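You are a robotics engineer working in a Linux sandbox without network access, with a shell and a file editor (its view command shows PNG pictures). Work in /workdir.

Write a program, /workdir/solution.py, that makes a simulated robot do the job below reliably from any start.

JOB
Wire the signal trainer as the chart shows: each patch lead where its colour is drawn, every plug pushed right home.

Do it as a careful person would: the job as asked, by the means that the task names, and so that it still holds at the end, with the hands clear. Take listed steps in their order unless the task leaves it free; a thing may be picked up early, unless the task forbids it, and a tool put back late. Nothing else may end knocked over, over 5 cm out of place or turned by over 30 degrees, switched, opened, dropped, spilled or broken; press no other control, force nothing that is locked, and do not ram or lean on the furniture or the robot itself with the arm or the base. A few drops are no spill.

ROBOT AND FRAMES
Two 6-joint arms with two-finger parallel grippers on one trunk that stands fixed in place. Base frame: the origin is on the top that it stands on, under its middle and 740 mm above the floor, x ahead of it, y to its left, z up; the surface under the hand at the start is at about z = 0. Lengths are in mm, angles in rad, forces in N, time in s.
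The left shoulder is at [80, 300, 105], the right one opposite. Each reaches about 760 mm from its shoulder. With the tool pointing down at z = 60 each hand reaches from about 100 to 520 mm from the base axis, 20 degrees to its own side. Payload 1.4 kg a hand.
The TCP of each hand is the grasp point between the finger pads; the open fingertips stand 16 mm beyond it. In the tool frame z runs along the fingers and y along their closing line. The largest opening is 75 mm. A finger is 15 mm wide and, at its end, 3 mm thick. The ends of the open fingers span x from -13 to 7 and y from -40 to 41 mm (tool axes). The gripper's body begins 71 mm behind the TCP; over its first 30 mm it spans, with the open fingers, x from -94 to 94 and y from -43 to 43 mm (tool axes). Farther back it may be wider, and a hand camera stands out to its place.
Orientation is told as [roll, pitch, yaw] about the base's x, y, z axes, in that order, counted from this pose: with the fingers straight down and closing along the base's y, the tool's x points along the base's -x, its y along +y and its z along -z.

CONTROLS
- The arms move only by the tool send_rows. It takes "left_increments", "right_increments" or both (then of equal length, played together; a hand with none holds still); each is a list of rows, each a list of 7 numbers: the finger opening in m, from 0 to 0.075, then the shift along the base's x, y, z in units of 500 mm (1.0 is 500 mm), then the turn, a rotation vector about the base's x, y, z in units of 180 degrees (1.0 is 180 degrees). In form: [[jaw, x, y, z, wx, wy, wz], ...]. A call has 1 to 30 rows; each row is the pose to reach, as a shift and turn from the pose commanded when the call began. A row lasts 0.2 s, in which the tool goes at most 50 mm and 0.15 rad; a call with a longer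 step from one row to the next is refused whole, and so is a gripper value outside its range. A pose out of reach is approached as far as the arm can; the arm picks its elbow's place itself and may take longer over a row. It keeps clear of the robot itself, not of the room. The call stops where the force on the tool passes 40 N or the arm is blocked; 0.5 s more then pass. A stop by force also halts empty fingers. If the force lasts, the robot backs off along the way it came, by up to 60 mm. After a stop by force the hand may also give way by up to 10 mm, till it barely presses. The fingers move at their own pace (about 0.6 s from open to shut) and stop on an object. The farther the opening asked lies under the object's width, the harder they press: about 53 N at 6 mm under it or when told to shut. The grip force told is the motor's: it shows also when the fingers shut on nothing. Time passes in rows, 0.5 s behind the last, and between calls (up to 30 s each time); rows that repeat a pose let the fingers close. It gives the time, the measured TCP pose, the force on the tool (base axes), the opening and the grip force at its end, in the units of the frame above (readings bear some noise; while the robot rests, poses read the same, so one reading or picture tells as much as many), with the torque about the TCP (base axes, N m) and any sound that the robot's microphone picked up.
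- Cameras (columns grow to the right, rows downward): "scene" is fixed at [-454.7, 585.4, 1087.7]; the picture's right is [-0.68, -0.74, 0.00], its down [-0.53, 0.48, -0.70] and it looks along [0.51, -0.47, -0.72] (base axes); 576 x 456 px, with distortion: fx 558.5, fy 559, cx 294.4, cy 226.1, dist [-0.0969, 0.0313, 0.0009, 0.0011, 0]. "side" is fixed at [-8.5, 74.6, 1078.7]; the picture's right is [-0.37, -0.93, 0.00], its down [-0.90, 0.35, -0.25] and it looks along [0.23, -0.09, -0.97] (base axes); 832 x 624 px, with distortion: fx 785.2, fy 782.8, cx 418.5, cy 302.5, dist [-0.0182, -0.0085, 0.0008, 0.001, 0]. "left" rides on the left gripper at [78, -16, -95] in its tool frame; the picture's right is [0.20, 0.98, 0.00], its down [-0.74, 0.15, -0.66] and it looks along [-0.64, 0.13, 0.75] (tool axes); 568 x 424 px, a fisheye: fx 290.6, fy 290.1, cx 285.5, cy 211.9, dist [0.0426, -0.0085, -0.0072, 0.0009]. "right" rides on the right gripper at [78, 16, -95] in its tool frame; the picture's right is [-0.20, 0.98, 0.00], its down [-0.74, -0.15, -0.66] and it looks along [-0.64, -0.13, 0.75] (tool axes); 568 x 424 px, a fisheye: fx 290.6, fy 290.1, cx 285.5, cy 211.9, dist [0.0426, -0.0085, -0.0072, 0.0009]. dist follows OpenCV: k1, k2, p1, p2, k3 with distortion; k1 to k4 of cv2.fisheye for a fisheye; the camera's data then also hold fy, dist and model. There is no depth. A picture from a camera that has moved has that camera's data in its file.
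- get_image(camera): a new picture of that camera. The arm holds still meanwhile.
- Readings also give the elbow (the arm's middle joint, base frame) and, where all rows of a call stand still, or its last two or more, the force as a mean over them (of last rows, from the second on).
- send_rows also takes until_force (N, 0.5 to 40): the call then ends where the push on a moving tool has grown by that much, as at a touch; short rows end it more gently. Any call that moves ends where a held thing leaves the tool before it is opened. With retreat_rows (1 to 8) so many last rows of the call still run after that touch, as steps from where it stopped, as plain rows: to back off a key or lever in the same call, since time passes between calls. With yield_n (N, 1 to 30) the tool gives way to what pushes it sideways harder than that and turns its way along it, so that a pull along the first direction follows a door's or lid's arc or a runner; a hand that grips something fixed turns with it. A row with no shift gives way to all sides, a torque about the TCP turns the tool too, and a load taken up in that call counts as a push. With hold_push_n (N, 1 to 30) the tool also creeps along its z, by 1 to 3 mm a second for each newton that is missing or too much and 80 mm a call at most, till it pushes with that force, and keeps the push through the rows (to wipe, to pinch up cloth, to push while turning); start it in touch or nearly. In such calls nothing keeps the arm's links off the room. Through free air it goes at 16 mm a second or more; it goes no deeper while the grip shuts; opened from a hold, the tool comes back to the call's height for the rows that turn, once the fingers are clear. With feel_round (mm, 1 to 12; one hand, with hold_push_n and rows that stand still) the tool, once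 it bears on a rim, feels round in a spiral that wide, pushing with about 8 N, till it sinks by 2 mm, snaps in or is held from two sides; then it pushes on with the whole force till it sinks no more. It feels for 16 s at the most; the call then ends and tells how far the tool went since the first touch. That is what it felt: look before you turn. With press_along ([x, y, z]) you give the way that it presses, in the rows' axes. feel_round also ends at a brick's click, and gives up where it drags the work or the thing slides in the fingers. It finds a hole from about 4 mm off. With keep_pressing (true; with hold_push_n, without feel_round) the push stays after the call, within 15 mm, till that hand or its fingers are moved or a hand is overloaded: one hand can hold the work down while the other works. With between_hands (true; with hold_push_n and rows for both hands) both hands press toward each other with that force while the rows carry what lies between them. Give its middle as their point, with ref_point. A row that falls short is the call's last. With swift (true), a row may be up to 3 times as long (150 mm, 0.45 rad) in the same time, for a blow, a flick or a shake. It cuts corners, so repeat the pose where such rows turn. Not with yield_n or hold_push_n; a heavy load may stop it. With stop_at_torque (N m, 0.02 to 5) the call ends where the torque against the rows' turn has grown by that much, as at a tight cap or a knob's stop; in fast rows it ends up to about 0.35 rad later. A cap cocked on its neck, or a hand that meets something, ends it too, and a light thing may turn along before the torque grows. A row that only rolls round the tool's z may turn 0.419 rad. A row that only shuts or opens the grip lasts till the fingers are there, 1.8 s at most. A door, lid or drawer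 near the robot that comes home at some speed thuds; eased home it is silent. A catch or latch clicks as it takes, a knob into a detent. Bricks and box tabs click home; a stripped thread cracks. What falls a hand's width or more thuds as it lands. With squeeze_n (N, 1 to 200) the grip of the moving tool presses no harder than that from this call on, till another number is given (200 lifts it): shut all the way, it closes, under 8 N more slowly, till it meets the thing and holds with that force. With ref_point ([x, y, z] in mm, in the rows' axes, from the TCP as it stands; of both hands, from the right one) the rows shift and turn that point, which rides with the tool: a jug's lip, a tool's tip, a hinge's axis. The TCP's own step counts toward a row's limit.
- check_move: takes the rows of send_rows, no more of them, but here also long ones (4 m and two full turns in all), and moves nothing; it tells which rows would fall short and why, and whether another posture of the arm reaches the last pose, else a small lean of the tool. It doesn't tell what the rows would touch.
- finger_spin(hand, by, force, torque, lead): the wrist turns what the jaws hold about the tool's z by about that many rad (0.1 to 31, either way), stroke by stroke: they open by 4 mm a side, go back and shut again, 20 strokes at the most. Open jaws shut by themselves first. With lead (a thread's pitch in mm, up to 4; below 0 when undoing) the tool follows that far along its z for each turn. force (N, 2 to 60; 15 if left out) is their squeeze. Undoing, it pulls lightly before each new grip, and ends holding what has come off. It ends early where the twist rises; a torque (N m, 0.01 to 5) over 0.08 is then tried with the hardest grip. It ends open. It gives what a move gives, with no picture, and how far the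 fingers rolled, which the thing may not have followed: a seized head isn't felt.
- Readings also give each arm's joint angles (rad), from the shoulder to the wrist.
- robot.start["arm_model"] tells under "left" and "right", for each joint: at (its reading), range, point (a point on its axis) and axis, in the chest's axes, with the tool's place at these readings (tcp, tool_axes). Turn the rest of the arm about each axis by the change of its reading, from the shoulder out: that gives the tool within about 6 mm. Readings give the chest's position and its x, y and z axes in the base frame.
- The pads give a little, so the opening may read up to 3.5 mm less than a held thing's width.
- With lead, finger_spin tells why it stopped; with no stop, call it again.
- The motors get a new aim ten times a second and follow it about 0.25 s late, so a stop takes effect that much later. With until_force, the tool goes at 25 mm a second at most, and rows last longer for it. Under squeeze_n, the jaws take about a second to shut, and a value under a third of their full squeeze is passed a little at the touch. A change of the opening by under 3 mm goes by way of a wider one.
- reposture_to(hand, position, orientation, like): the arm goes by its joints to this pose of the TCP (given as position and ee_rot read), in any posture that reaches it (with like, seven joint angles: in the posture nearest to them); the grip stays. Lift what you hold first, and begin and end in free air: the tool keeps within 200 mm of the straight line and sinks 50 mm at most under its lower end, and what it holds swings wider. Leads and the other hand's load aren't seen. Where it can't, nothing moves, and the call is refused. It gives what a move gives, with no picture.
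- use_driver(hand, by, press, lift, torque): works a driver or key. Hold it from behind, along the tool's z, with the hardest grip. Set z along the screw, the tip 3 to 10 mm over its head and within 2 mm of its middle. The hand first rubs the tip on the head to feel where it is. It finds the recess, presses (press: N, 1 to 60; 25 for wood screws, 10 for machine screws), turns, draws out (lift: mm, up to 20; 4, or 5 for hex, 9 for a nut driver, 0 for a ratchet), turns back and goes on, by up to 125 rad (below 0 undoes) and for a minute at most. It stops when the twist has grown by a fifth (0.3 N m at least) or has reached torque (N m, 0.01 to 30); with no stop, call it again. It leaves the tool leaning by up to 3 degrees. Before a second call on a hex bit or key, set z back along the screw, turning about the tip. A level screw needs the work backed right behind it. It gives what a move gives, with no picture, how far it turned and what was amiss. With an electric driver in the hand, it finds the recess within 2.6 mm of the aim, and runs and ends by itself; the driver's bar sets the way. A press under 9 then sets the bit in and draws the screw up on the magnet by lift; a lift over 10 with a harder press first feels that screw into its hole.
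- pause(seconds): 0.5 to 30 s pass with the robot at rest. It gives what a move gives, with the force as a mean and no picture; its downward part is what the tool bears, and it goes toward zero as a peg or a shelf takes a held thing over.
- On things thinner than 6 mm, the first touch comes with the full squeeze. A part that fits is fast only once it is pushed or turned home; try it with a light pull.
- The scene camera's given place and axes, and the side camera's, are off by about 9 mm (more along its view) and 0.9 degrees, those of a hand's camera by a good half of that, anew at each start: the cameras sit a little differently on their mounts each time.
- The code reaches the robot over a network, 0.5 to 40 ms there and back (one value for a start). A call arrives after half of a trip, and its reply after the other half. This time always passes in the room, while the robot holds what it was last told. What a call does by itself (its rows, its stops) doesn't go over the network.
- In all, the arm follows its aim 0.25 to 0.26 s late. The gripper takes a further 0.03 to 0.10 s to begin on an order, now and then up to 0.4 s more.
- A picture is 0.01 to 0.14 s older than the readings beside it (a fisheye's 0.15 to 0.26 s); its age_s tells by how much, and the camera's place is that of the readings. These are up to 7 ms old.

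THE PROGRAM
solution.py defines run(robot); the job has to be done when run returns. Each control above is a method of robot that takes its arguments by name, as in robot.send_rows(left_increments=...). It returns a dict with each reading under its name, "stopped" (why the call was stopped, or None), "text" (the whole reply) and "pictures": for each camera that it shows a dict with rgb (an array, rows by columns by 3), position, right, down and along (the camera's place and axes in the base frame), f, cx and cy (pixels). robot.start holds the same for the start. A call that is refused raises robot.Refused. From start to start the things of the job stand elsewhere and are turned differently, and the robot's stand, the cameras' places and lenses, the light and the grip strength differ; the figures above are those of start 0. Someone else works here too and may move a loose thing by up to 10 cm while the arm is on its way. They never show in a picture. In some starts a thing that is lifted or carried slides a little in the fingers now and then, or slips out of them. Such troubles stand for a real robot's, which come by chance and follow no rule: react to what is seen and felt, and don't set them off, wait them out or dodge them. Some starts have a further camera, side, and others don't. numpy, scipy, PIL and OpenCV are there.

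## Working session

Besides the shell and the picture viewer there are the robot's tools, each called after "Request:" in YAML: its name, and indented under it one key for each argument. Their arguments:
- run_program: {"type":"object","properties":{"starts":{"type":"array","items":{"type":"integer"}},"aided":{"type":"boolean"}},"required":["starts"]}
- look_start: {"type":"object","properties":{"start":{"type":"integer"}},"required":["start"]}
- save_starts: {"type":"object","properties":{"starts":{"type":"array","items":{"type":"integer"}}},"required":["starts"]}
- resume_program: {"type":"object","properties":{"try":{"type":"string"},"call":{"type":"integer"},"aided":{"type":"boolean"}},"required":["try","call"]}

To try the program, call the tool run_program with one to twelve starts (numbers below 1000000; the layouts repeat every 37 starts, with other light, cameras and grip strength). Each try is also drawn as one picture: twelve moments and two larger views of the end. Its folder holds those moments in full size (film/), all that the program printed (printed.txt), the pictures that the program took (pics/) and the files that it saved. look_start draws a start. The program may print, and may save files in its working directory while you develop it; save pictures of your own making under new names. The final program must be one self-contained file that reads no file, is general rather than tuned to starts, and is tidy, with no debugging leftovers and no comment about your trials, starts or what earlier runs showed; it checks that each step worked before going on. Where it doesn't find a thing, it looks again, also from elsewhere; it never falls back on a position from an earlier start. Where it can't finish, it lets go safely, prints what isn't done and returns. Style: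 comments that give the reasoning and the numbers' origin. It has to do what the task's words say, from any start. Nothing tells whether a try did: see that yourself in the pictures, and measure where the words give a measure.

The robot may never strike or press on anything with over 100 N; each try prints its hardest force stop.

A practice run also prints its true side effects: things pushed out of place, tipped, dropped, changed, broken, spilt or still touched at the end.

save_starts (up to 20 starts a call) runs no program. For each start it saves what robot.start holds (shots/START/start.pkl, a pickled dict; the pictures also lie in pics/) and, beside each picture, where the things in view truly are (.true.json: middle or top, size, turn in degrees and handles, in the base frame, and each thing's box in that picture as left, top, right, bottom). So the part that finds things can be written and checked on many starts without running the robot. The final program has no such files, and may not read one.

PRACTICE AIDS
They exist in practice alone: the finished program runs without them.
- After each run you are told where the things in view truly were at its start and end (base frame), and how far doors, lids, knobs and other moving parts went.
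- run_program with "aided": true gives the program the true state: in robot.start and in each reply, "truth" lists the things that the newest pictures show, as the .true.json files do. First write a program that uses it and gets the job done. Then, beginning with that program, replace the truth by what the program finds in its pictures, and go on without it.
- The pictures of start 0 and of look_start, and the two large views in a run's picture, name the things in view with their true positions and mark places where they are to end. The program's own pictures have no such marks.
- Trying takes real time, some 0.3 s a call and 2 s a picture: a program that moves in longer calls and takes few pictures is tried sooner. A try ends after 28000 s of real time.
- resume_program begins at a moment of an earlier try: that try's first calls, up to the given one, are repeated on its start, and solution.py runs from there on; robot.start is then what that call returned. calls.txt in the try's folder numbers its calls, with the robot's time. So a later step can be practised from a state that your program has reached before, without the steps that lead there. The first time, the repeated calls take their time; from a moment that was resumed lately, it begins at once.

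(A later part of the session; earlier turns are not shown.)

```bash
cd /workdir && cat src/h_job.py
```

```text
# ---------------------------------------------------------------- the job

Sighting = collections.namedtuple('Sighting', 'quality pose sure floor clutter')
Plan = collections.namedtuple('Plan', 'cost arm plug grasp tether socket slant')


def upright(grip, slack=0.):
    """Whether a plug is held so that its pin shows and the hand can set it upright over the panel."""
    return 6 * DEG - slack < grip[3] < 36 * DEG + slack


def holding(arm):
    """Whether the fingers hold a plug's body: 12 mm across its sides, 16 across its corners."""
    return 9.5 < arm.width < 16.8


class Job(Workplace):

    def __init__(self, robot):
        super().__init__(robot)
        self.seen = {}                  # colour: poses in which its loose plugs were last seen
        self.hints = {}                 # colour: where to search first
        self.tried = collections.defaultdict(list)      # colour: where a plug was taken in vain
        self.failures = collections.Counter()           # colour: setbacks since its last plug went in
        self.tangled = set()            # colours whose second plug is better laid out anew
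        self.proud = None               # sockets whose plugs were not right home when last examined
        self.colour = self.taken = None                 # the lead in work, and how its plug was taken

    def bare(self, colour):
        return [socket for socket in self.wiring[colour] if socket not in self.bench.seated]

    def filled(self, colour):
        return [socket for socket in self.wiring[colour] if socket in self.bench.seated]

    def takers(self, colour):
        """The arms that can fill any socket that a lead still needs."""
        return [arm for arm in self.workers
                if all(self.bench.slant_for(arm, socket) for socket in self.bare(colour))] or self.workers

    # ------------------------------------------------------------ finding a plug

    def in_reach_of_lead(self, colour, points):
        """Whether a loose plug can lie at these points, given where the lead's other end is."""
        filled = self.filled(colour)
        middle, reach = (SOCKETS[filled[0]], Tether.LENGTH) if filled else (MIDDLE, 480)
        return norm(self.bench.local(points) - middle) < reach

    def plugs_in(self, view, colour, earlier=None):
        """The loose plugs of a colour in this view, the plainest first.

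        A plug that is not plainly flat is only placed for sure with an earlier view from elsewhere.
        """
        bench, (x, y), starts = self.bench, np.round(view.t[:2]), []
        sights = [(v, colour_layers(v, colour) * np.dstack([v.sight] + [v.sight * 0 + 1] * 3)) for v in (view, earlier) if v]
        for floor in (0., TOP):
            spots = grid(x - 330, x + 330, y - 330, y + 330, 1., floor + 6)
            filled = smooth(sample(sights[0][1], view.project(spots))[..., 0], 3)
            middles = spots[::3, ::3][(filled[::3, ::3] > .6) & (smooth(filled, 15)[::3, ::3] < .7)]
            middles = middles[(bench.floor(middles) == floor) & self.in_reach_of_lead(colour, middles)]
            middles = middles[bench.shown(view.t, middles)]
            starts += [(start, floor) for start in (plug_candidates(*sights[0], middles) if len(middles) else ())]
        found, clutter = [], Clutter(bench, [v for v, _ in sights])
        for start, floor in starts:
            pose, quality = fit_plug(sights[:1], start, floor, .05)
            sure = quality > .76 and floor == 0
            if not sure:
                pose, quality = max([(pose, quality), fit_plug(sights[:1], pose, floor, .7)], key=lambda fit: fit[1])
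            if not sure and earlier and quality > .35:
                # It may hang higher up on the same line of sight.
                ray = view.t - pose[:3]
                both = max((fit_plug(sights, pose + np.r_[lift * ray / ray[2], 0, 0, 0], floor, 1.) for lift in (0, 8, 20)),
                           key=lambda fit: fit[1])
                if both[1] > max(.5 if floor else .4, .7 * quality):
                    (pose, quality), sure = both, True
            # On the panel, seated plugs, cables and print can pass for a lying plug in any one view.
            if floor == 0 or (bench.shown(view.t, pose[None, :3])[0] and (sure or not earlier)
                              and quality > (.68 if colour == 'white' else .52)):
                found.append(Sighting(quality, pose, sure, floor, clutter))
        found.sort(key=lambda plug: .3 * (plug.floor > 0 and not plug.sure) - plug.quality - .1 * plug.sure)
        found = [plug for i, plug in enumerate(found) if all(norm(plug.pose[:3] - o.pose[:3]) > 11.5 for o in found[:i])]
        DBG.plugs(self, view, colour, found)  #DBG
        # Plugs fit by 0.5 to 0.9; cables, print and shadows stay under 0.45.
        return [plug for plug in found if plug.quality > (.42 if plug.sure else .48)]

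    def outlooks(self, spots):
        """Postures all over the bench, as (arm, motor angles, price, how well each spot shows)."""
        bench = self.bench
        targets = bench.world(grid(-250, 71, -300, 301, 80.).reshape(-1, 3))
        for arm in self.workers:
            lens = arm.mount.at(*arm.camera())
            lens.arm, lens.width = arm, SHUT
            sight = cv2.erode(open_sight(lens), np.ones((41, 41)), borderValue=0)
            for target in targets[[norm(spots - target).min() < 70 for target in targets]]:
                q, cost = bench.viewpoints(arm, target, (210, 260), 135, tilts=(-30, -15, 0, 15))
                for i in np.argsort(cost + 2 * bench.random.random(len(q)))[:3]:
                    if cost[i] < np.inf:
                        p, R = arm.place(q[i])
                        eye = p + R @ lens.t
                        shows = sample(sight, lens.project((spots - p) @ R)) * ramp(norm(spots - eye), 380, 260)
                        shows[shows > 0] *= bench.shown(eye, spots[shows > 0])
                        yield arm, q[i], cost[i], shows

    def search(self, colour):
        """Yields the plugs seen in one view after another, each showing the most that has not been seen yet."""
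        bench = self.bench
        spots = bench.world(grid(-400, 260, -420, 421, 16.).reshape(-1, 3))
        spots[:, 2] = bench.floor(spots) + 6
        spots = spots[self.in_reach_of_lead(colour, spots) & (bench.clearance(spots) > 3)]
        # Likely places are where the plug was last known to be, and near the trainer.
        unseen = ((.15 + ramp(norm(spots - self.hints.get(colour, bench.t)), 200, 0))
                  * (1 + 2 * ramp(box_distance(bench.local(spots), *CASE), 120, 0)))
        outlooks = list(self.outlooks(spots))
        for _ in range(min(12, len(outlooks))):
            arm, q, _, shows = outlooks.pop(np.argmax([
                shows @ unseen / (1 + .15 * cost + .1 * norm(q - arm.q) + .3 * (arm is not self.active))
                for arm, q, cost, shows in outlooks]))
            arm.jaw = SHUT
            with contextlib.suppress(Setback):
                self.travel(arm, q, 135, hold=2)
                view = self.look(arm)
                unseen *= 1 - .85 * shows
                yield self.plugs_in(view, colour)

    def jinx(self, colour, plug):
        """A surcharge for each time that taking a plug from there came to nothing."""
        return sum(3.5 for at in self.tried[colour] if norm(at - plug.pose[:3]) < 28)

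    def plan(self, colour, loyalty):
        """The cheapest way to take one of the plugs seen, turn it and bring it over a socket, or None.

        A change of arms is priced at `loyalty`.
        """
        bench, plugs, plans = self.bench, self.seen[colour], []
        # The nearer free socket comes first, so that the lead's other end is not dragged along.
        socket, other = sorted(self.wiring[colour], key=lambda i: (
            i in bench.seated, norm(bench.world(SOCKETS[i]) - plugs[0].pose[:3])))
        fixed = other in bench.seated
        for arm in self.workers:
            for slant in filter(None, [bench.slant_for(arm, socket)]):
                for plug in [plug for plug in plugs[:2] if plug.floor <= plugs[0].floor]:
                    at = plug.pose[:3]
                    anchor = bench.world(SOCKETS[other]) + 45 * UP if fixed else at - 120 * heading(plug.pose[3])
                    # Of two plugs, the one on the socket's side leaves the other uncovered.
                    covers = max(unit(o.pose[:3] - at) @ unit(bench.world(SOCKETS[socket]) - at) for o in plugs)
                    extra = (1.5 * ramp(covers, 0, .4) + loyalty * (arm is not self.active)
                             + 12 * ramp(plug.quality, .7, .4) + self.jinx(colour, plug))
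                    grasps = sorted((grasp for opening in OPENINGS for grasp in bench.grasps(arm, plug, opening)),
                                    key=lambda grasp: grasp.cost)
                    for way in (1, -1):
                        for grasp in [grasp for grasp in grasps if grasp.grip[3] * way > 0][:1]:
                            if plans and grasp.cost + extra > min(plan.cost for plan in plans):
                                continue
                            tether = Tether(arm, arm.solve(grasp.p, grasp.R), way, anchor, fixed)
                            for pivot, _, p, R, _ in bench.pivots(arm, grasp.grip, slant, at, tether)[:1]:
                                insertion = bench.insertions(arm, socket, [slant], tether.after(arm.solve(p, R)))[0][0]
                                plans.append(Plan(extra + grasp.cost + pivot + insertion, arm, plug, grasp, tether, socket, slant))
        DBG.say('plans', *['%s %s %.1f/%.1f' % (p.arm.hand, 'MP'[int(p.grasp.grip[3] > 0)], p.grasp.cost, p.cost) for p in plans])  #DBG
        return min(plans, key=lambda plan: plan.cost, default=None)

    def approach(self, colour):
        """Finds a loose plug and looks at it from close by till its pose is sure.

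        Returns the plug and the plan for it, if there is one.
        """
        views, search = [], filter(None, self.search(colour))
        for attempt in range(9):
            if not self.seen.get(colour):
                self.seen[colour], views = next(search, None), []
            if not self.seen[colour]:
                raise Lost('no loose %s plug was found' % colour)
            plan = self.plan(colour, 3. if views else .4)
            plug = plan.plug if plan else self.seen[colour][0]
            at = plug.pose[:3]
            arm = plan.arm if plan else min(self.workers, key=lambda arm: norm(at - arm.kin.base))
            views = [view for view in views if view.arm is arm and norm(view.t - at) < 260]
            if views and (plug.sure or len(views) > 2) or attempt > 7:
                self.hints[colour] = at
                return plug, plan
            arm.jaw = OPENINGS[0]
            view = self.look_at(arm, at, (150, 170, 200), plug.floor + 45, unlike=views,
                                near=plan and arm.solve(plan.grasp.p, plan.grasp.R))
            self.seen[colour] = self.plugs_in(view, colour, views[-1] if views else None) if view else []
            views += [view] if view else []

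    # ------------------------------------------------------------ taking and turning it

    def hover(self, arm, plug, grasp):
        """Brings the open fingers over a plug and looks once more.

        Returns the grasp, moved with the plug, or None if the plug is not there any more.
        """
        bench, (_, p, R, _, arm.jaw) = self.bench, grasp
        # The way down passes the trainer's edge, so it keeps aside if that is near.
        aside = np.vstack([0 * UP, 7 * heading(np.arange(8) * np.pi / 4)])
        room = bench.room(arm, arm.solve(p + aside[:, None] + np.array([[30], [50]]) * UP, R), arm.jaw, plug.floor)
        self.travel(arm, arm.solve(p + 30 * UP + aside[np.argmax(np.minimum(room.min(1), 9) - norm(aside) / 20)], R), hold=2)
        view = self.look(arm)
        layers = colour_layers(view, self.colour)
        if not bench.shown(view.t, plug.pose[None, :3])[0]:
            return grasp

        def outline(x, blur):
            poses = plug.pose + x @ np.eye(6)[[0, 1, 3]]
            return plug_fit(view, layers, poses[:, :3], plug_axes(poses), blur,
                            lambda points: sample(view.sight, view.project(points)))

        def fit(doubt):
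            def score(x, blur):
                support, length = outline(x, blur)
                return support - .2 * length - ((x / doubt) ** 2).sum(1)
            x = optimise(score, np.zeros(3), doubt)
            return np.divide(*np.add(outline(x[None], 1.5), [[0], [10]]))[0], x
        # The hand may have brushed the cable on its way; a plug that has moved far must show plainly.
        quality, x = fit(np.array([3, 3, .15]))
        if quality < .7 * plug.quality:
            quality, x = max((quality, x), fit(np.array([8, 8, .25])), key=lambda found: found[0])
        DBG.say('over it', x * [1, 1, 1 / DEG], 'q %.2f of %.2f' % (quality, plug.quality))  #DBG
        DBG.box(view, plug.pose + x @ np.eye(6)[[0, 1, 3]], 'over')  #DBG
        if quality < np.interp(norm(x[:2]), [6, 9], [.5, .75]) * plug.quality or norm(x[:2]) > 16 or abs(x[2]) > 25 * DEG:
            return None
        at, swing = plug.pose[:3], turn(2, x[2])
        moved = grasp._replace(p=at + vec(x[0], x[1], 0) + swing @ (p - at), R=swing @ R)
        q = arm.solve(moved.p, moved.R)
        return moved if arm.kin.margin(q) > .02 and bench.room(arm, q, arm.jaw, plug.floor) > -2 else grasp

    def lower(self, arm, plug, grasp):
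        """Lowers the open fingers about a plug, till their tips are on the floor if it lies there."""
        _, p, R, _, opening = grasp
        touch = p + (tip_drop(R, opening) - tip_drop(R, 12)) * UP
        arm.follow(np.vstack([arm.straight(touch + 17 * UP, R), arm.solve(touch + 7 * UP, R)]), step=7)
        DBG.say('down', arm.pose[0] - touch, arm.force)  #DBG
        for beyond in np.array([8, 8, 14]) * (p[2] - tip_drop(R, 12) < plug.floor + 4):
            if arm.force[2] > 9:        # going down freely, friction shows as 2 to 4 N
                break
            arm.glide(touch - beyond * UP, R, step=7)
            DBG.say('down', arm.pose[0] - touch, arm.force)  #DBG
            if (arm.pose[0] - touch)[2] < 3:
                break
        if (arm.pose[0] - touch)[2] > 5.5:
            raise Setback('the fingers came down on something')

    def relocate(self, colour, plug):
        """Takes a hemmed-in plug as it can be had and lays it down in the open."""
        bench, at, options = self.bench, plug.pose[:3], []
        filled, takers = self.filled(colour), self.takers(colour)
        anchor = bench.world(SOCKETS[filled[0]]) if filled else at - 120 * heading(plug.pose[3])
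        for arm in self.workers:
            grasp = bench.any_grasp(arm, plug)
            for price, *way in bench.clearings(arm, plug, grasp, anchor, takers)[:1] if grasp.cost < np.inf else ():
                options.append((2 * grasp.cost + price + 2 * (arm is not self.active), arm, grasp, *way))
< truncated lines 253-543 >
...          # On the panel the tip sinks by no more than 1.5 mm under the firmer push.
            inside = self.press(arm, mouth, [10]) > min(touch + 2.5, 8) and self.push_home(arm, mouth)
            if 'snap' in arm.sounds:
                if not self.stands_proud(arm, socket) or doubts == 2:
                    return self.leave_in(arm, socket)
                DBG.say('== PROUD', self.colour, socket)  #DBG
                arm.grip(0.)
                inside, doubts = True, doubts + 1
            elif not inside:
                misses += 1
                if touch > -7:
                    # The tip stood on the panel, and that tells how far from the camera it is.
                    ray, distance_doubt = unit(held_tip(arm.held) - arm.camera()[0]), .2
                    arm.held = arm.held + np.r_[ray * np.clip(touch - 1, -5, 7) / (R @ ray)[2], 0]
            if not self.withdraw(arm, mouth) and inside:
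                return self.leave_in(arm, socket)       # the last examination will judge it
            if inside or touch < -7 or misses % 3 == 0:
                self.stir(arm, mouth, R, (20, 30, 40)[stirs % 3])
                distance_doubt, stirs = 2., stirs + 1
            # Once a cable has been in the way, the plug stays low, where it cannot get over it again.
            arm.glide(mouth + (7 if stirs else 20) * UP - R @ held_tip(arm.held), R, hold=2)
        raise Setback('the plug did not go into socket %s' % LABELS[socket])

    def insert(self, arm, socket):
        """Carries the upright plug to a socket and seats it."""
        bench = self.bench
        for _, side, _ in bench.insertions(arm, socket, arm.held[3:], arm.tether, middle=arm.held[:3])[:1]:
            R = tool_axes(side, -arm.held[3])
            p = bench.world(SOCKETS[socket]) + 20 * UP - R @ held_tip(arm.held)
            self.travel(arm, arm.solve(p, R), 140, hold=2)
            DBG.say('hover', bench.local(arm.pose[0]) - bench.local(p), 'side', (side - bench.yaw) / DEG, 'wound, spare', arm.tether and np.array(arm.tether.along(arm.q[None]))[1:, 0] / [DEG, 1])  #DBG
            if norm(arm.pose[0] - p) > 16:
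                raise Setback('the cable holds the hand back')
            return self.seat(arm, socket, side)
        raise Setback('the hand cannot hold the plug over socket %s' % LABELS[socket])

    def let_go(self, arm):
        arm.held = arm.tether = self.taken = None
        arm.grip(24., squeeze_n=200)
        arm.glide(arm.pose[0] + np.clip(135 - arm.pose[0][2], 0, 45) * UP, step=12)

    def connect(self, colour):
        """Puts one loose plug of a lead into one of its sockets."""
        moves = doubts = 0
        while True:
            plug, plan = self.approach(colour)
            if plan and plan.grasp.cost + self.jinx(colour, plug) < (7, 10, 15, 99)[moves]:
                DBG.say('== PLAN', colour, plan.socket, plan.arm.hand, 'cost', plan.grasp.cost, plan.cost, 'slant', plan.grasp.grip[3] / DEG, 'at', self.bench.local(plug.pose[:3]), 'open', plan.grasp.opening, 'roll', plan.grasp.R[2, 1] / DEG)  #DBG
                # If a plug does not show well from right above twice over, the fingers will tell.
                grasp = self.hover(plan.arm, plug, plan.grasp) or doubts and plan.grasp
                if grasp:
                    break
                doubts += 1
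            elif moves < 3:
                self.relocate(colour, plug)
                moves += 1
            else:
                raise Lost('the %s plug lies where the hands cannot take it' % colour)
        arm = plan.arm
        self.tried[colour].append(plug.pose[:3])
        self.take(arm, plug, grasp)
        arm.tether = plan.tether
        for _ in range(3):
            smooth_swing = self.pivot(arm, plan.slant)
            plain = self.inspect(arm, np.array([3, .7, 3, 7 * DEG]), trust=10. * smooth_swing)[1] > 15
            if (upright(arm.held) and (plain or smooth_swing)
                    and self.bench.insertions(arm, plan.socket, arm.held[3:], middle=arm.held[:3])):
                break
        else:
            raise Setback('the plug did not turn upright')
        arm.grip(0., squeeze_n=200)
        self.insert(arm, plan.socket)
        self.failures[colour], self.tried[colour] = 0, []
        self.tangled.discard(colour)

    # ------------------------------------------------------------ checking and mending

    def examine(self, sockets):
        """Looks at {socket: colour} from several sides and notes which have their plug.

        Returns those whose plugs stand proud.
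        """
        bench, views = self.bench, []
        shown, rises, aimed = collections.defaultdict(list), collections.defaultdict(list), collections.Counter()

        def doubtful(i):
            sure = len(rises[i]) > 2 or len(rises[i]) == 2 and max(rises[i]) <= PROUD
            return aimed[i] < 3 and not (sure and max(shown[i], default=0) > .6)
        while any(map(doubtful, sockets)):
            socket = min(filter(doubtful, sockets), key=lambda i: len(rises[i]) + aimed[i])
            aimed[socket] += 1
            target = bench.world(SOCKETS[socket])
            arm = min(self.workers, key=lambda arm: norm(target - arm.kin.base) + 150 * (arm is not self.active))
            arm.jaw = SHUT
            view = self.look_at(arm, target, (220, 250), 155, unlike=views, tilts=(-35, -25, -15))
            views += [view] if view else []
            placed = view and self.place_view(view)
            if placed:
                for i, rise in self.rises(placed, sockets).items():
                    rises[i].append(rise)
                for i, colour in sockets.items():
                    if sample(placed.sight, placed.project(SOCKETS[i] + np.outer([0, 26], UP))).all():
                        shown[i].append(standing(placed, colour_layers(placed, colour), i))
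        DBG.say('== EXAMINED', len(views), {i: (np.round(np.array(shown[i]) * 10).astype(int).tolist(), np.array(rises[i]).tolist()) for i in sockets})  #DBG
        for i, colour in sockets.items():
            if max(shown[i], default=0) > .7:
                bench.seated[i] = colour
            elif len(shown[i]) > 2 and max(shown[i]) < .45:
                bench.seated.pop(i, None)
        return [i for i in sockets if i in bench.seated and len(rises[i]) > 1
                and sorted(rises[i])[(len(rises[i]) - 1) // 2] > PROUD]

    def unplug(self, socket):
        """Grips a seated plug by its sides and pulls it just out; returns arm, camera side, mouth and axes."""
        bench = self.bench
        sides = bench.yaw + bench.twists.get(socket, 0.) + np.arange(4) * np.pi / 2
        colour = bench.seated.pop(socket)
        try:
            ways = [(cost + 2 * (arm is not self.active), arm, side, slant) for arm in self.workers for cost, side, slant
                    in bench.insertions(arm, socket, np.arange(12, 31, 3) * DEG, sides=sides, opening=24)[:1]]
            if not ways:
                raise Setback('the plug in socket %s cannot be gripped' % LABELS[socket])
            _, arm, side, slant = min(ways, key=lambda way: way[0])
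            body, grip = (COLLAR_HEIGHT + HALF_BODY[0]) * UP, PAD + GRIP_BACK * vec(np.sin(slant), 0, np.cos(slant))
            R, arm.jaw = tool_axes(side, -slant), 24.
            self.travel(arm, arm.solve(bench.world(SOCKETS[socket]) + body + 40 * UP - R @ grip, R), hold=2)
            mouth, up = self.sight_socket(self.look(arm), socket)
            R = exp_rot(np.cross(UP, up)) @ R
            p = mouth + body - R @ grip
            for _ in range(3):
                arm.glide(p, R, step=7)
                DBG.say('about it', arm.pose[0] - p, arm.force)  #DBG
                if norm(arm.pose[0] - p) < 3.5 or arm.force[2] > 9:
                    break
            if norm(arm.pose[0] - p) > 7:
                raise Setback('the fingers did not get about the plug')
            arm.grip(0., squeeze_n=200)
            if not holding(arm):
                raise Setback('the fingers missed the plug')
            p, axes = arm.pose
            arm.held = np.r_[(mouth + body - p) @ axes * [1, 0, 1], slant]
            if not self.withdraw(arm, mouth):
                raise Setback('the plug does not come out')
        except Setback:
            bench.seated[socket], arm.held = colour, None
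            raise
        return arm, side, mouth, R

    def reseat(self, socket):
        """Frees the cable that is pinched under a plug."""
        DBG.say('== RESEAT', socket)  #DBG
        arm, side, mouth, R = self.unplug(socket)
        self.stir(arm, mouth, R, 26)
        arm.glide(mouth + 7 * UP - R @ held_tip(arm.held), R, hold=2)
        self.seat(arm, socket, side, stirs=1)

    def open_spot(self, arm):
        """A place for the free end of the lead in work, clear in all recent views."""
        clutters = [Clutter(self.bench, [view]) for view in self.recent]
        return self.bench.open_spot(arm, (self.filled(self.colour) + self.bare(self.colour))[0],
                                    lambda points: np.max([clutter(points) for clutter in clutters], 0),
                                    self.takers(self.colour))

    def rehang(self, colour):
        """Pulls out a lead's only seated plug, lifts the whole lead, lays its free end down in the
        open and seats the plug again."""
        DBG.say('== REHANG', colour)  #DBG
        bench = self.bench
        self.tangled.discard(colour)
        self.examine({socket: colour for socket in self.wiring[colour]})
        if len(self.filled(colour)) != 1:
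            return
        socket, spot = self.filled(colour)[0], self.open_spot(self.active or self.workers[-1])
        arm, _, mouth, _ = self.unplug(socket)
        self.seen[colour], self.hints[colour], self.tried[colour] = [], spot, []
        # With its plugs the lead hangs down 390 mm; it has to clear the arches of the others.
        self.travel(arm, bench.over(arm, mouth, (500, 470, 440), arm.q), 140)
        DBG.outside(self)  #DBG
        for place, heights in ((spot, (500, 470, 440)), (spot, (330, 300)), ((spot + mouth) / 2, (230, 200))):
            if self.advance(arm, [bench.over(arm, place, heights, arm.q)]):
                raise Setback('the lead is caught')
            DBG.say('hang', bench.local(place), bench.local(arm.pose[0]), arm.q * 100)  #DBG
            DBG.outside(self)  #DBG
        self.insert(arm, socket)

    def recover(self):
        """After a setback: lays a held plug down and lets go. Where it was taken is best, as the way
        back unwinds its cable."""
        arm = self.active
        if arm is None:
            return
        arm.play([arm.q], touching=True, hold=0)
        for taken in (self.taken, None) if arm.held is not None and holding(arm) else ():
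            with contextlib.suppress(Setback):
                p, R = (taken.p, taken.R) if taken else arm.place(self.bench.over(arm, self.open_spot(arm), (45, 60), arm.q))
                self.travel(arm, arm.solve(p + UP * max(8, 8 - (p + R @ held_tip(arm.held))[2]), R))
                break
        if arm.held is not None:
            self.hints[self.colour] = arm.pose[0] * [1, 1, 0]
        self.let_go(arm)

    # ------------------------------------------------------------ the whole job

    def attempt(self, colour, step, subject):
        """Runs one step of the work on a lead. After a setback, the hands are left free for the next."""
        DBG.check(self, colour)  #DBG
        self.colour, self.bench.restless = colour, 1.5 * min(self.failures[colour], 2)
        try:
            if self.shaken:
                self.locate_trainer()
            return step(subject)
        # A refused call, an empty choice or a degenerate fit is a setback like any other.
        except (Setback, self.robot.Refused, LookupError, ValueError) as setback:
            DBG.setback(self, setback)  #DBG
            self.failures[colour] += 1
            if isinstance(setback, Lost) or self.failures[colour] % 4 == 3:
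                self.tangled.add(colour)
            self.shaken = True
            self.recover()

    def in_time(self):
        return max(arm.reply['time'] for arm in self.arms) < 7000

    def wire(self, views):
        for colour in self.wiring:
            for view in views:
                self.seen[colour] = [plug for plug in self.plugs_in(view, colour) if plug.floor == 0]
                if self.seen[colour]:
                    break
        self.connect_all()

    def connect_all(self):
        """Works until an examination finds every plug home; a stubborn lead is put off till the next round."""
        # Leads between the middle sockets go first, before other cables lie across these. The black
        # and the white one are the hardest to see on the panel and go last.
        order = sorted(self.wiring, key=lambda colour: (
            GREYS.index(colour) if colour in GREYS else -1,
            abs(SOCKETS[list(self.wiring[colour]), 1]).sum()))
        sockets = {socket: colour for colour in order for socket in self.wiring[colour]}
        reseated = collections.Counter()
        for patience in range(5, 60, 4):
            for colour in order:
                while self.bare(colour) and self.failures[colour] < patience and self.in_time():
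                    tangled = colour in self.tangled and self.filled(colour)
                    self.attempt(colour, self.rehang if tangled else self.connect, colour)
            if len(self.bench.seated) == len(sockets):
                self.proud = self.attempt(order[0], self.examine, sockets)
                mend = [socket for socket in self.proud or () if reseated[socket] < 4]
                if self.proud is not None and not mend and len(self.bench.seated) == len(sockets):
                    return
                for socket in mend if self.in_time() else ():
                    reseated[socket] += 1
                    self.attempt(sockets[socket], self.reseat, socket)

    def finish(self):
        """Takes the hands clear and tells what is left undone."""
        DBG.say('== DONE', len(self.bench.seated), 't', DBG.robot.t)  #DBG
        with contextlib.suppress(Setback):
            if self.active:
                self.park(self.active)
        undone = ['the %s plug is not in %s' % (colour, LABELS[i]) for colour in self.wiring for i in self.bare(colour)]
        undone += ['the plug in %s may not be right home' % LABELS[i] for i in self.proud or ()]
        undone += ['the %s hand is not clear' % arm.hand for arm in self.arms if arm is self.active]
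        print('Not done: ' + '; '.join(undone or ['no lead is plugged in']) if undone or not self.wiring
              else 'All leads are plugged in as the chart shows.')


def run(robot):
    robot = DBG.begin(robot)  #DBG
    job = Job(robot)
    try:
        job.wire(job.prepare())
    except (Setback, robot.Refused) as setback:
        print('Stopped:', setback)
    job.finish()
```

```bash
cd /workdir && sed -n 250,545p src/h_job.py
```

```text
            grasp = bench.any_grasp(arm, plug)
            for price, *way in bench.clearings(arm, plug, grasp, anchor, takers)[:1] if grasp.cost < np.inf else ():
                options.append((2 * grasp.cost + price + 2 * (arm is not self.active), arm, grasp, *way))
        if not options:
            raise Lost('the %s plug lies where the hands cannot get at it' % colour)
        price, arm, grasp, p, R, laid = min(options, key=lambda option: option[0])
        DBG.say('== MOVE', colour, arm.hand, 'cost', grasp.cost, price, 'at', bench.local(at), 'to', bench.local(laid.pose[:3]), 'open', grasp.opening, 'along', (grasp.p + grasp.R @ PAD - at) @ plug_axes(plug.pose)[:, 0])  #DBG
        self.seen[colour] = [plug._replace(sure=False)]
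        grasp = self.hover(arm, plug, grasp) or self.failures[colour] % 2 and grasp
        if not grasp:
            return
        self.lower(arm, plug, grasp)
        arm.play([arm.q], touching=True, hold=0)
        arm.grip(0., squeeze_n=25)
        arm.glide(grasp.p + 20 * UP, grasp.R, step=10)
        DBG.say('got', arm.width, arm.squeeze)  #DBG
        if arm.width < 1.5 and arm.squeeze < 10:        # the cable right behind the plug reads as no width, but will do
            raise Setback('the fingers missed the plug')
        self.travel(arm, arm.solve(p + 18 * UP, R), 45)
        arm.glide(p + 2 * UP, R, step=7)
        self.let_go(arm)
        self.seen[colour] = [laid]

    def close_lightly(self, arm):
        """Shuts the fingers with 4 N, while the shoulder takes the load off their tips."""
        ease, eased = np.array([0, -.5, 0, 0, 0, 0]) * PLAY, 0
        arm.send([arm.q + ease], touching=True)
        arm.grip(14.5, squeeze_n=200)   # too narrow for the plug to stand on its edge
        for _ in range(8):
            arm.grip(0., squeeze_n=4)
            if arm.squeeze > 9 and arm.width > 9:   # a grip can be made harder but not lighter
                arm.grip(14.8, squeeze_n=200)
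            elif arm.width > 12.5 and eased < 3:    # the fingertips still rub on the table
                arm.send([arm.q + arm.lag + ease], touching=True)
                eased += 1
            else:
                break

    def rolled(self, arm, plug, grasp):
        """Yields a grasp, then the same with the hand rolled by 22 degrees to either side, as far as there is room."""
        yield grasp
        axis, across = heading(plug.pose[3]), heading(plug.pose[3] + np.pi / 2)
        present = np.arctan(grasp.R[2, 1] / (grasp.R[:, 1] @ across))
        for roll in np.array([22, -22]) * DEG * (1 if np.sin(4 * plug.pose[5]) >= 0 else -1):
            R = exp_rot((roll - present) * axis) @ grasp.R
            p = grasp.p + (grasp.R - R) @ PAD * [1, 1, 0] + (tip_drop(R, 12) - tip_drop(grasp.R, 12)) * UP
            q = arm.solve(p, R)
            if abs(roll - present) > 8 * DEG and arm.kin.margin(q) > .02 and self.bench.room(arm, q, 22, plug.floor) > -2:
                arm.grip(22., squeeze_n=200)
                yield grasp._replace(p=p, R=R, opening=22.)

    def take(self, arm, plug, grasp):
        """Grips a lying plug so lightly that it can still be turned between the pads.

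        Its cable may hold it rolled; gripped by two edges it would slip out later.
        """
        self.seen[self.colour] = [other._replace(sure=False) for other in self.seen[self.colour] if other is not plug]
        for grasp in self.rolled(arm, plug, grasp):
            self.lower(arm, plug, grasp)
            self.close_lightly(arm)
            DBG.say('gripped', arm.pose[0] - grasp.p, arm.width, arm.squeeze)  #DBG
            if arm.width < 13.2:
                break
        if not 9.5 < arm.width < 13.2:
            raise Setback('the plug was not gripped by its sides')
        arm.held, self.taken = grasp.grip, grasp
        arm.glide(grasp.p + 30 * UP, grasp.R, hold=2)
        if arm.squeeze > 10 or not holding(arm):
            raise Setback('the plug was not gripped by its body')
        DBG.grip(self, arm)  #DBG

    def pivot(self, arm, goal):
        """Pushes the pin against a wall of the trainer while the hand swings over it.

        Returns whether the hand went as it should with the pin on the wall.
        """
        way = np.sign(goal - arm.held[3])       # the plug ends about 4 degrees short of the hand's swing
        for _, push, p, R, grips in self.bench.pivots(arm, arm.held, goal + way * 3 * DEG, arm.pose[0], arm.tether)[:1]:
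            before = p[0] - 12 * push
            self.travel(arm, arm.solve(before, R[0]), 75)
            if abs(arm.pose[0][2] - before[2]) > 2.5:
                arm.glide(before, R[0], step=5)
            q, tips, lag, leads = arm.solve(p, R), held_tip(grips), arm.lag, []
            for change in np.diff(q, axis=0, prepend=[arm.q]):
                lag = np.where(abs(change) > .003, PLAY * np.sign(change), lag)
                leads.append(lag)
            # The plug turns at 1 to 7 N. The push starts low and grows by what the hand is left
            # behind, at 4 mm a newton in the soft wrist.
            force = 1.
            for stage in [(0, 1, 2), (3, 4), (5, 6), (7,)] + [(8,)] * 7:
                arm.play([arm.pushing(p[i], R[i], force * push, tips[i]) + leads[i] for i in stage], step=6, touching=True)
                i = stage[-1]
                short = p[i] + R[i] @ PAD - arm.pose[0] - arm.pose[1] @ PAD
                DBG.say('pivot', i, force, 'short', short @ push, short[2], arm.width, arm.squeeze)  #DBG
                if arm.stopped or i == 8 and short @ push < 2 or force > 9:
                    break
                force = max(force + min(2., .2 * short @ push), 0.)
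            if short @ push > 18:
                raise Setback('the hand was held back from the wall')
            # Turned toward the camera, it also slides about 5 mm deeper in between the fingers.
            slide = 4.2 * max(goal - arm.held[3], 0)
            arm.held = turned(arm.held, [goal - way * np.clip(short @ push, -6, 15) / 40])[0] - [0, 0, slide, 0]
            self.stand_back(arm, push)
            DBG.say('pivoted at', self.bench.local(p[-1]), 'wound, spare', np.array(arm.tether.along(arm.q[None]))[1:, 0] / [DEG, 1])  #DBG
            return abs(short @ push) < 5
        raise Setback('no wall is in reach to turn the plug against')

    def stand_back(self, arm, push):
        """Leaves the wall and, if there is room, tips the hand till the plug shows against the table."""
        p, R = arm.pose
        back, tilt = combos([20., 45.], np.array([0, 15, 30]) * DEG)
        p, R = p - back[:, None] * push + 12 * UP, R @ turn(1, tilt)
        behind = p + 110 * unit(apply(R, held_tip(arm.held) - arm.mount.t))
        cost = (self.bench.cost(arm, arm.solve(p, R)[:, None], 12, tether=arm.tether) + tilt + back / 100
                + 2 * ramp(self.bench.clearance(behind), 20, -10))
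        best = cost.argmin()
        arm.play([arm.q, *arm.straight(p[best], R[best])], step=15, hold=2)

    def inspect(self, arm, doubt, distance_doubt=2., trust=10.):
        """Looks at the held plug and corrects its grip, which may be `doubt` off.

        One picture tells little about the tip's distance from the camera, so this has its own
        doubt. A quite different slant has to fit better by `trust` mm of outline. Returns the view,
        and how many mm of the plug's outline showed: about 45, or less if it is black or white.
        """
        if not holding(arm):
            raise Setback('the plug slipped from the fingers')
        view, before = self.look(arm), arm.held
        lens, layers = view.at(*arm.camera()), colour_layers(view, self.colour)

        def fit(guess, doubt, distance_doubt):
            def score(x, blur):
                support, length = plug_fit(lens, layers, *held_plug(x), blur, lambda at: past_fingers(lens.t, at, 12))
                farther = norm(held_tip(x) - lens.t) - norm(held_tip(guess) - lens.t)
                return (support - .2 * length - 2 * (((x - guess) / doubt) ** 2).sum(-1)
                        - 2 * (farther / distance_doubt) ** 2)
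            grip = optimise(score, guess, 1.3 * doubt, size=300)
            return score(grip[None], 1.5)[0], grip
        near = fit(before, doubt, distance_doubt)
        far = max((fit(guess, np.array([3.5, .7, 3.5, 8 * DEG]), 4.) for guess in turned(before, np.arange(-60, 101, 20) * DEG)),
                  key=lambda fit: fit[0])
        score, grip = far if far[0] > max(near[0] + trust, 10) else near
        arm.held = grip if score > 5 else before
        DBG.held(self, arm, view, self.colour, before, lens, (near[0], far[0], far[1][3] / DEG))  #DBG
        return view, score

    # ------------------------------------------------------------ plugging it in

    def place_view(self, view):
        """A view in the trainer's frame, placed by the panel's print; None if cables hide that."""
        return self.print.register(view.within(self.bench.t, self.bench.R))

    def sight_socket(self, view, socket):
        """Where the socket's mouth lies in the arm's own coordinates, and which way is truly up."""
        placed, expected = self.place_view(view), self.bench.world(SOCKETS[socket])
        if placed is None:              # the calibration alone is good to 2 mm
            DBG.say('no print')  #DBG
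            return expected, UP
        mouth = view.t + view.R @ placed.R.T @ (SOCKETS[socket] - placed.t)
        self.shaken |= norm(mouth - expected) > 6
        DBG.sight(self, view, placed, socket, mouth)  #DBG
        return mouth, view.R @ placed.R.T @ UP

    def depth(self, arm, mouth):
        """How far the pin's tip is under the socket's mouth."""
        p, R = arm.pose
        return (mouth - p - R @ held_tip(arm.held))[2]

    def bear(self, arm, pose, rise, force):
        """Aims the hand `rise` mm higher than it is, on the upright through a pose, with an upward force on top."""
        goal, R = np.r_[pose[0][:2], arm.pose[0][2] + rise], pose[1]
        lead = PLAY * np.clip((arm.solve(goal + 5 * np.sign(rise) * UP, R) - arm.solve(goal, R)) / .003, -1, 1)
        arm.play([arm.pushing(goal, R, force * UP, held_tip(arm.held)) + lead], step=5, touching=True)

    def press(self, arm, mouth, forces):
        """Pushes the plug straight down where it stands, with one force after another till it has snapped."""
        pose = arm.pose
        for force in forces:
            snapped = 'snap' in arm.sounds
            self.bear(arm, pose, -2, -force)
            DBG.say('press', force, arm.pose[0] + arm.pose[1] @ held_tip(arm.held) - mouth, arm.force, arm.sounds)  #DBG
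            if snapped:
                break
        return self.depth(arm, mouth)

    def peck(self, arm, aim, R, height):
        """Lowers the pin's tip onto a point, and on till it bears with about 7 N; returns its depth."""
        tip = held_tip(arm.held)
        arm.glide(aim + height * UP - R @ tip, R, step=5)
        change = arm.align(tip, aim)
        start = arm.q + arm.lag - PLAY * [0, 0, 0, 1, 1, 0]
        end, lever = start.copy(), abs(arm.kin.jacobian(arm.q, tip)[2, 1])
        end[1] = arm.q[1] + change[1] + PLAY[1] + 7 * lever / STIFFNESS[1] + .005 / lever
        arm.send(np.linspace(start, end, 9), touching=True)
        DBG.say('peck', norm(change[3:5]) * 190, arm.pose[0] + arm.pose[1] @ tip - aim, arm.force)  #DBG
        return self.depth(arm, aim)

    def caught(self, arm):
        """Whether the pin is in a hole: then the hand cannot be swayed even when it has been raised a little."""
        self.bear(arm, arm.pose, 5, 0)
        (p, R), tip, places = arm.pose, held_tip(arm.held), []
        for force in (2.5, -2.5, 0):
            arm.play([arm.pushing(p, R, force * unit(R[:, 1] * [1, 1, 0]), tip)], touching=True)
            places.append(arm.pose[0] + arm.pose[1] @ tip)
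        DBG.say('sway', norm(places[0] - places[1]))  #DBG
        return norm(places[0] - places[1]) < 8

    def push_home(self, arm, mouth):
        """Pushes until the plug snaps home; returns whether its pin is in the socket at all.

        If it jams, it is gripped anew, as the socket has it. If it still resists, a cable is under
        its shoulder, and more force would only hide that.
        """
        for attempt in range(2):
            depth = self.press(arm, mouth, (12, 14, 16, 18, 20))
            arm.play([arm.q], touching=True)
            if 'snap' in arm.sounds:
                return True
            DBG.stuck(self, arm, mouth)  #DBG
            # The arm gives 4 mm at this force; the socket's springs begin 11 mm down.
            inside = depth > 11 and (attempt or self.caught(arm))
            if depth > 25 or depth > 17 and not inside:
                self.withdraw(arm, mouth)
                raise Setback('the plug gave way in the fingers')
            if attempt or not inside or 'snap' in arm.sounds:
                return inside
            arm.grip(17.)
            arm.grip(0.)

    def rises(self, placed, sockets):
        """{socket: how far its plug stands proud}, for those of {socket: colour} that a view shows well."""
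        layers = {colour: colour_layers(placed, colour) for colour in HUES}
        seats = {i: seat_of(seat_fit(placed, layers, i, colour), self.bench.twists.get(i, 0.)) for i, colour in sockets.items()}
        DBG.say('rises', *['%d:%.1f/%d' % (i, rise, plain * 100) for i, (plain, _, rise) in seats.items() if plain > .1])  #DBG
        return {i: rise for i, (plain, _, rise) in seats.items() if plain > .25}

    def stands_proud(self, arm, socket):
        """Opens the fingers and looks at the plug: it also snaps with a cable under its shoulder."""
        DBG.home(self, arm, self.colour, socket)  #DBG
        self.bench.twists[socket] = bearing(arm.pose[1][:, 1]) - self.bench.yaw
        arm.grip(24., squeeze_n=200)
        placed = self.place_view(self.look(arm))
        # More than a cable's thickness is no rise, but a loop of the same colour before the plug.
        return bool(placed) and PROUD < self.rises(placed, {socket: self.colour}).get(socket, 0) < 3.9

    def withdraw(self, arm, mouth):
        """Pulls the pin out, no higher than it must; the socket's springs hold it from 11 mm down.

        Returns whether it came.
        """
        pose, force = arm.pose, 6. * (self.depth(arm, mouth) > 11)
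        for _ in range(10):
            depth = self.depth(arm, mouth)
            if depth < -1.5:
                return True
            self.bear(arm, pose, 3 if depth > 11 else depth + 4, force)
            DBG.say('pull', force, self.depth(arm, mouth), arm.force)  #DBG
            force = 0. if self.depth(arm, mouth) < min(depth - 3, 11) else min(force + 4, 28)
        return False

    def stir(self, arm, mouth, R, reach):
        """Sweeps a cable off a socket, in four strokes outward with the pin's tip just over the panel.

        An arch that the plug's shoulder has carried down slips off and springs up beside it.
        """
        bench, tip, height = self.bench, R @ held_tip(arm.held), 3.5
        DBG.say('== STIR', reach)  #DBG
        for way in heading(bench.random.uniform(0, 2 * np.pi) + np.array([0, 2, 1, 3]) * np.pi / 2):
            spots = mouth + np.linspace(5, reach, 8)[:, None] * way
            free = ((bench.room(arm, arm.solve(spots - tip, R), 12, TOP, arm.held) > -2)
                    & (box_distance(bench.local(spots) * [1, 1, .5], *CASE) < -5))
            far = spots[max(np.cumprod(free).sum() - 1, 0)]
            arm.follow(arm.solve(np.array([spots[0], far, far, spots[0]]) + height * UP - tip, R), step=9, touching=True)
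            height = np.clip(height + .7 * (3.5 + self.depth(arm, mouth)), -1, 8)
            DBG.say('stroke', far - mouth, 'end', arm.pose[0] + arm.pose[1] @ held_tip(arm.held) - mouth, arm.force)  #DBG

    def leave_in(self, arm, socket):
        DBG.say('== SEATED', self.colour, socket)  #DBG
        self.bench.seated[socket] = self.colour
        self.let_go(arm)

    def seat(self, arm, socket, side, stirs=0):
        """From just over a socket: finds it with the pin's tip, pushes the plug home and lets go."""
        distance_doubt, misses, doubts = 2., 0, 0
        while misses < 9 and stirs < 6:
            view, outline = self.inspect(arm, np.array([2, .6, 2, 4 * DEG]), distance_doubt, 30. if misses < 2 else 20.)
            if not upright(arm.held, 6 * DEG) or outline < 4 and self.colour not in GREYS:
                raise Setback('the plug turned in the fingers')
            mouth, up = self.sight_socket(view, socket)
            R = exp_rot(np.cross(UP, up)) @ tool_axes(side, -arm.held[3])
            arm.sounds = ''
            # The mouth takes the pin from 1.5 mm off. After two misses, the tip tries all round it.
            touch = self.peck(arm, mouth + 2.2 * (misses > 1) * heading(2.4 * misses), R, 6 if stirs else 9)
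            # On the panel the tip sinks by no more than 1.5 mm under the firmer push.
            inside = self.press(arm, mouth, [10]) > min(touch + 2.5, 8) and self.push_home(arm, mouth)
            if 'snap' in arm.sounds:
```

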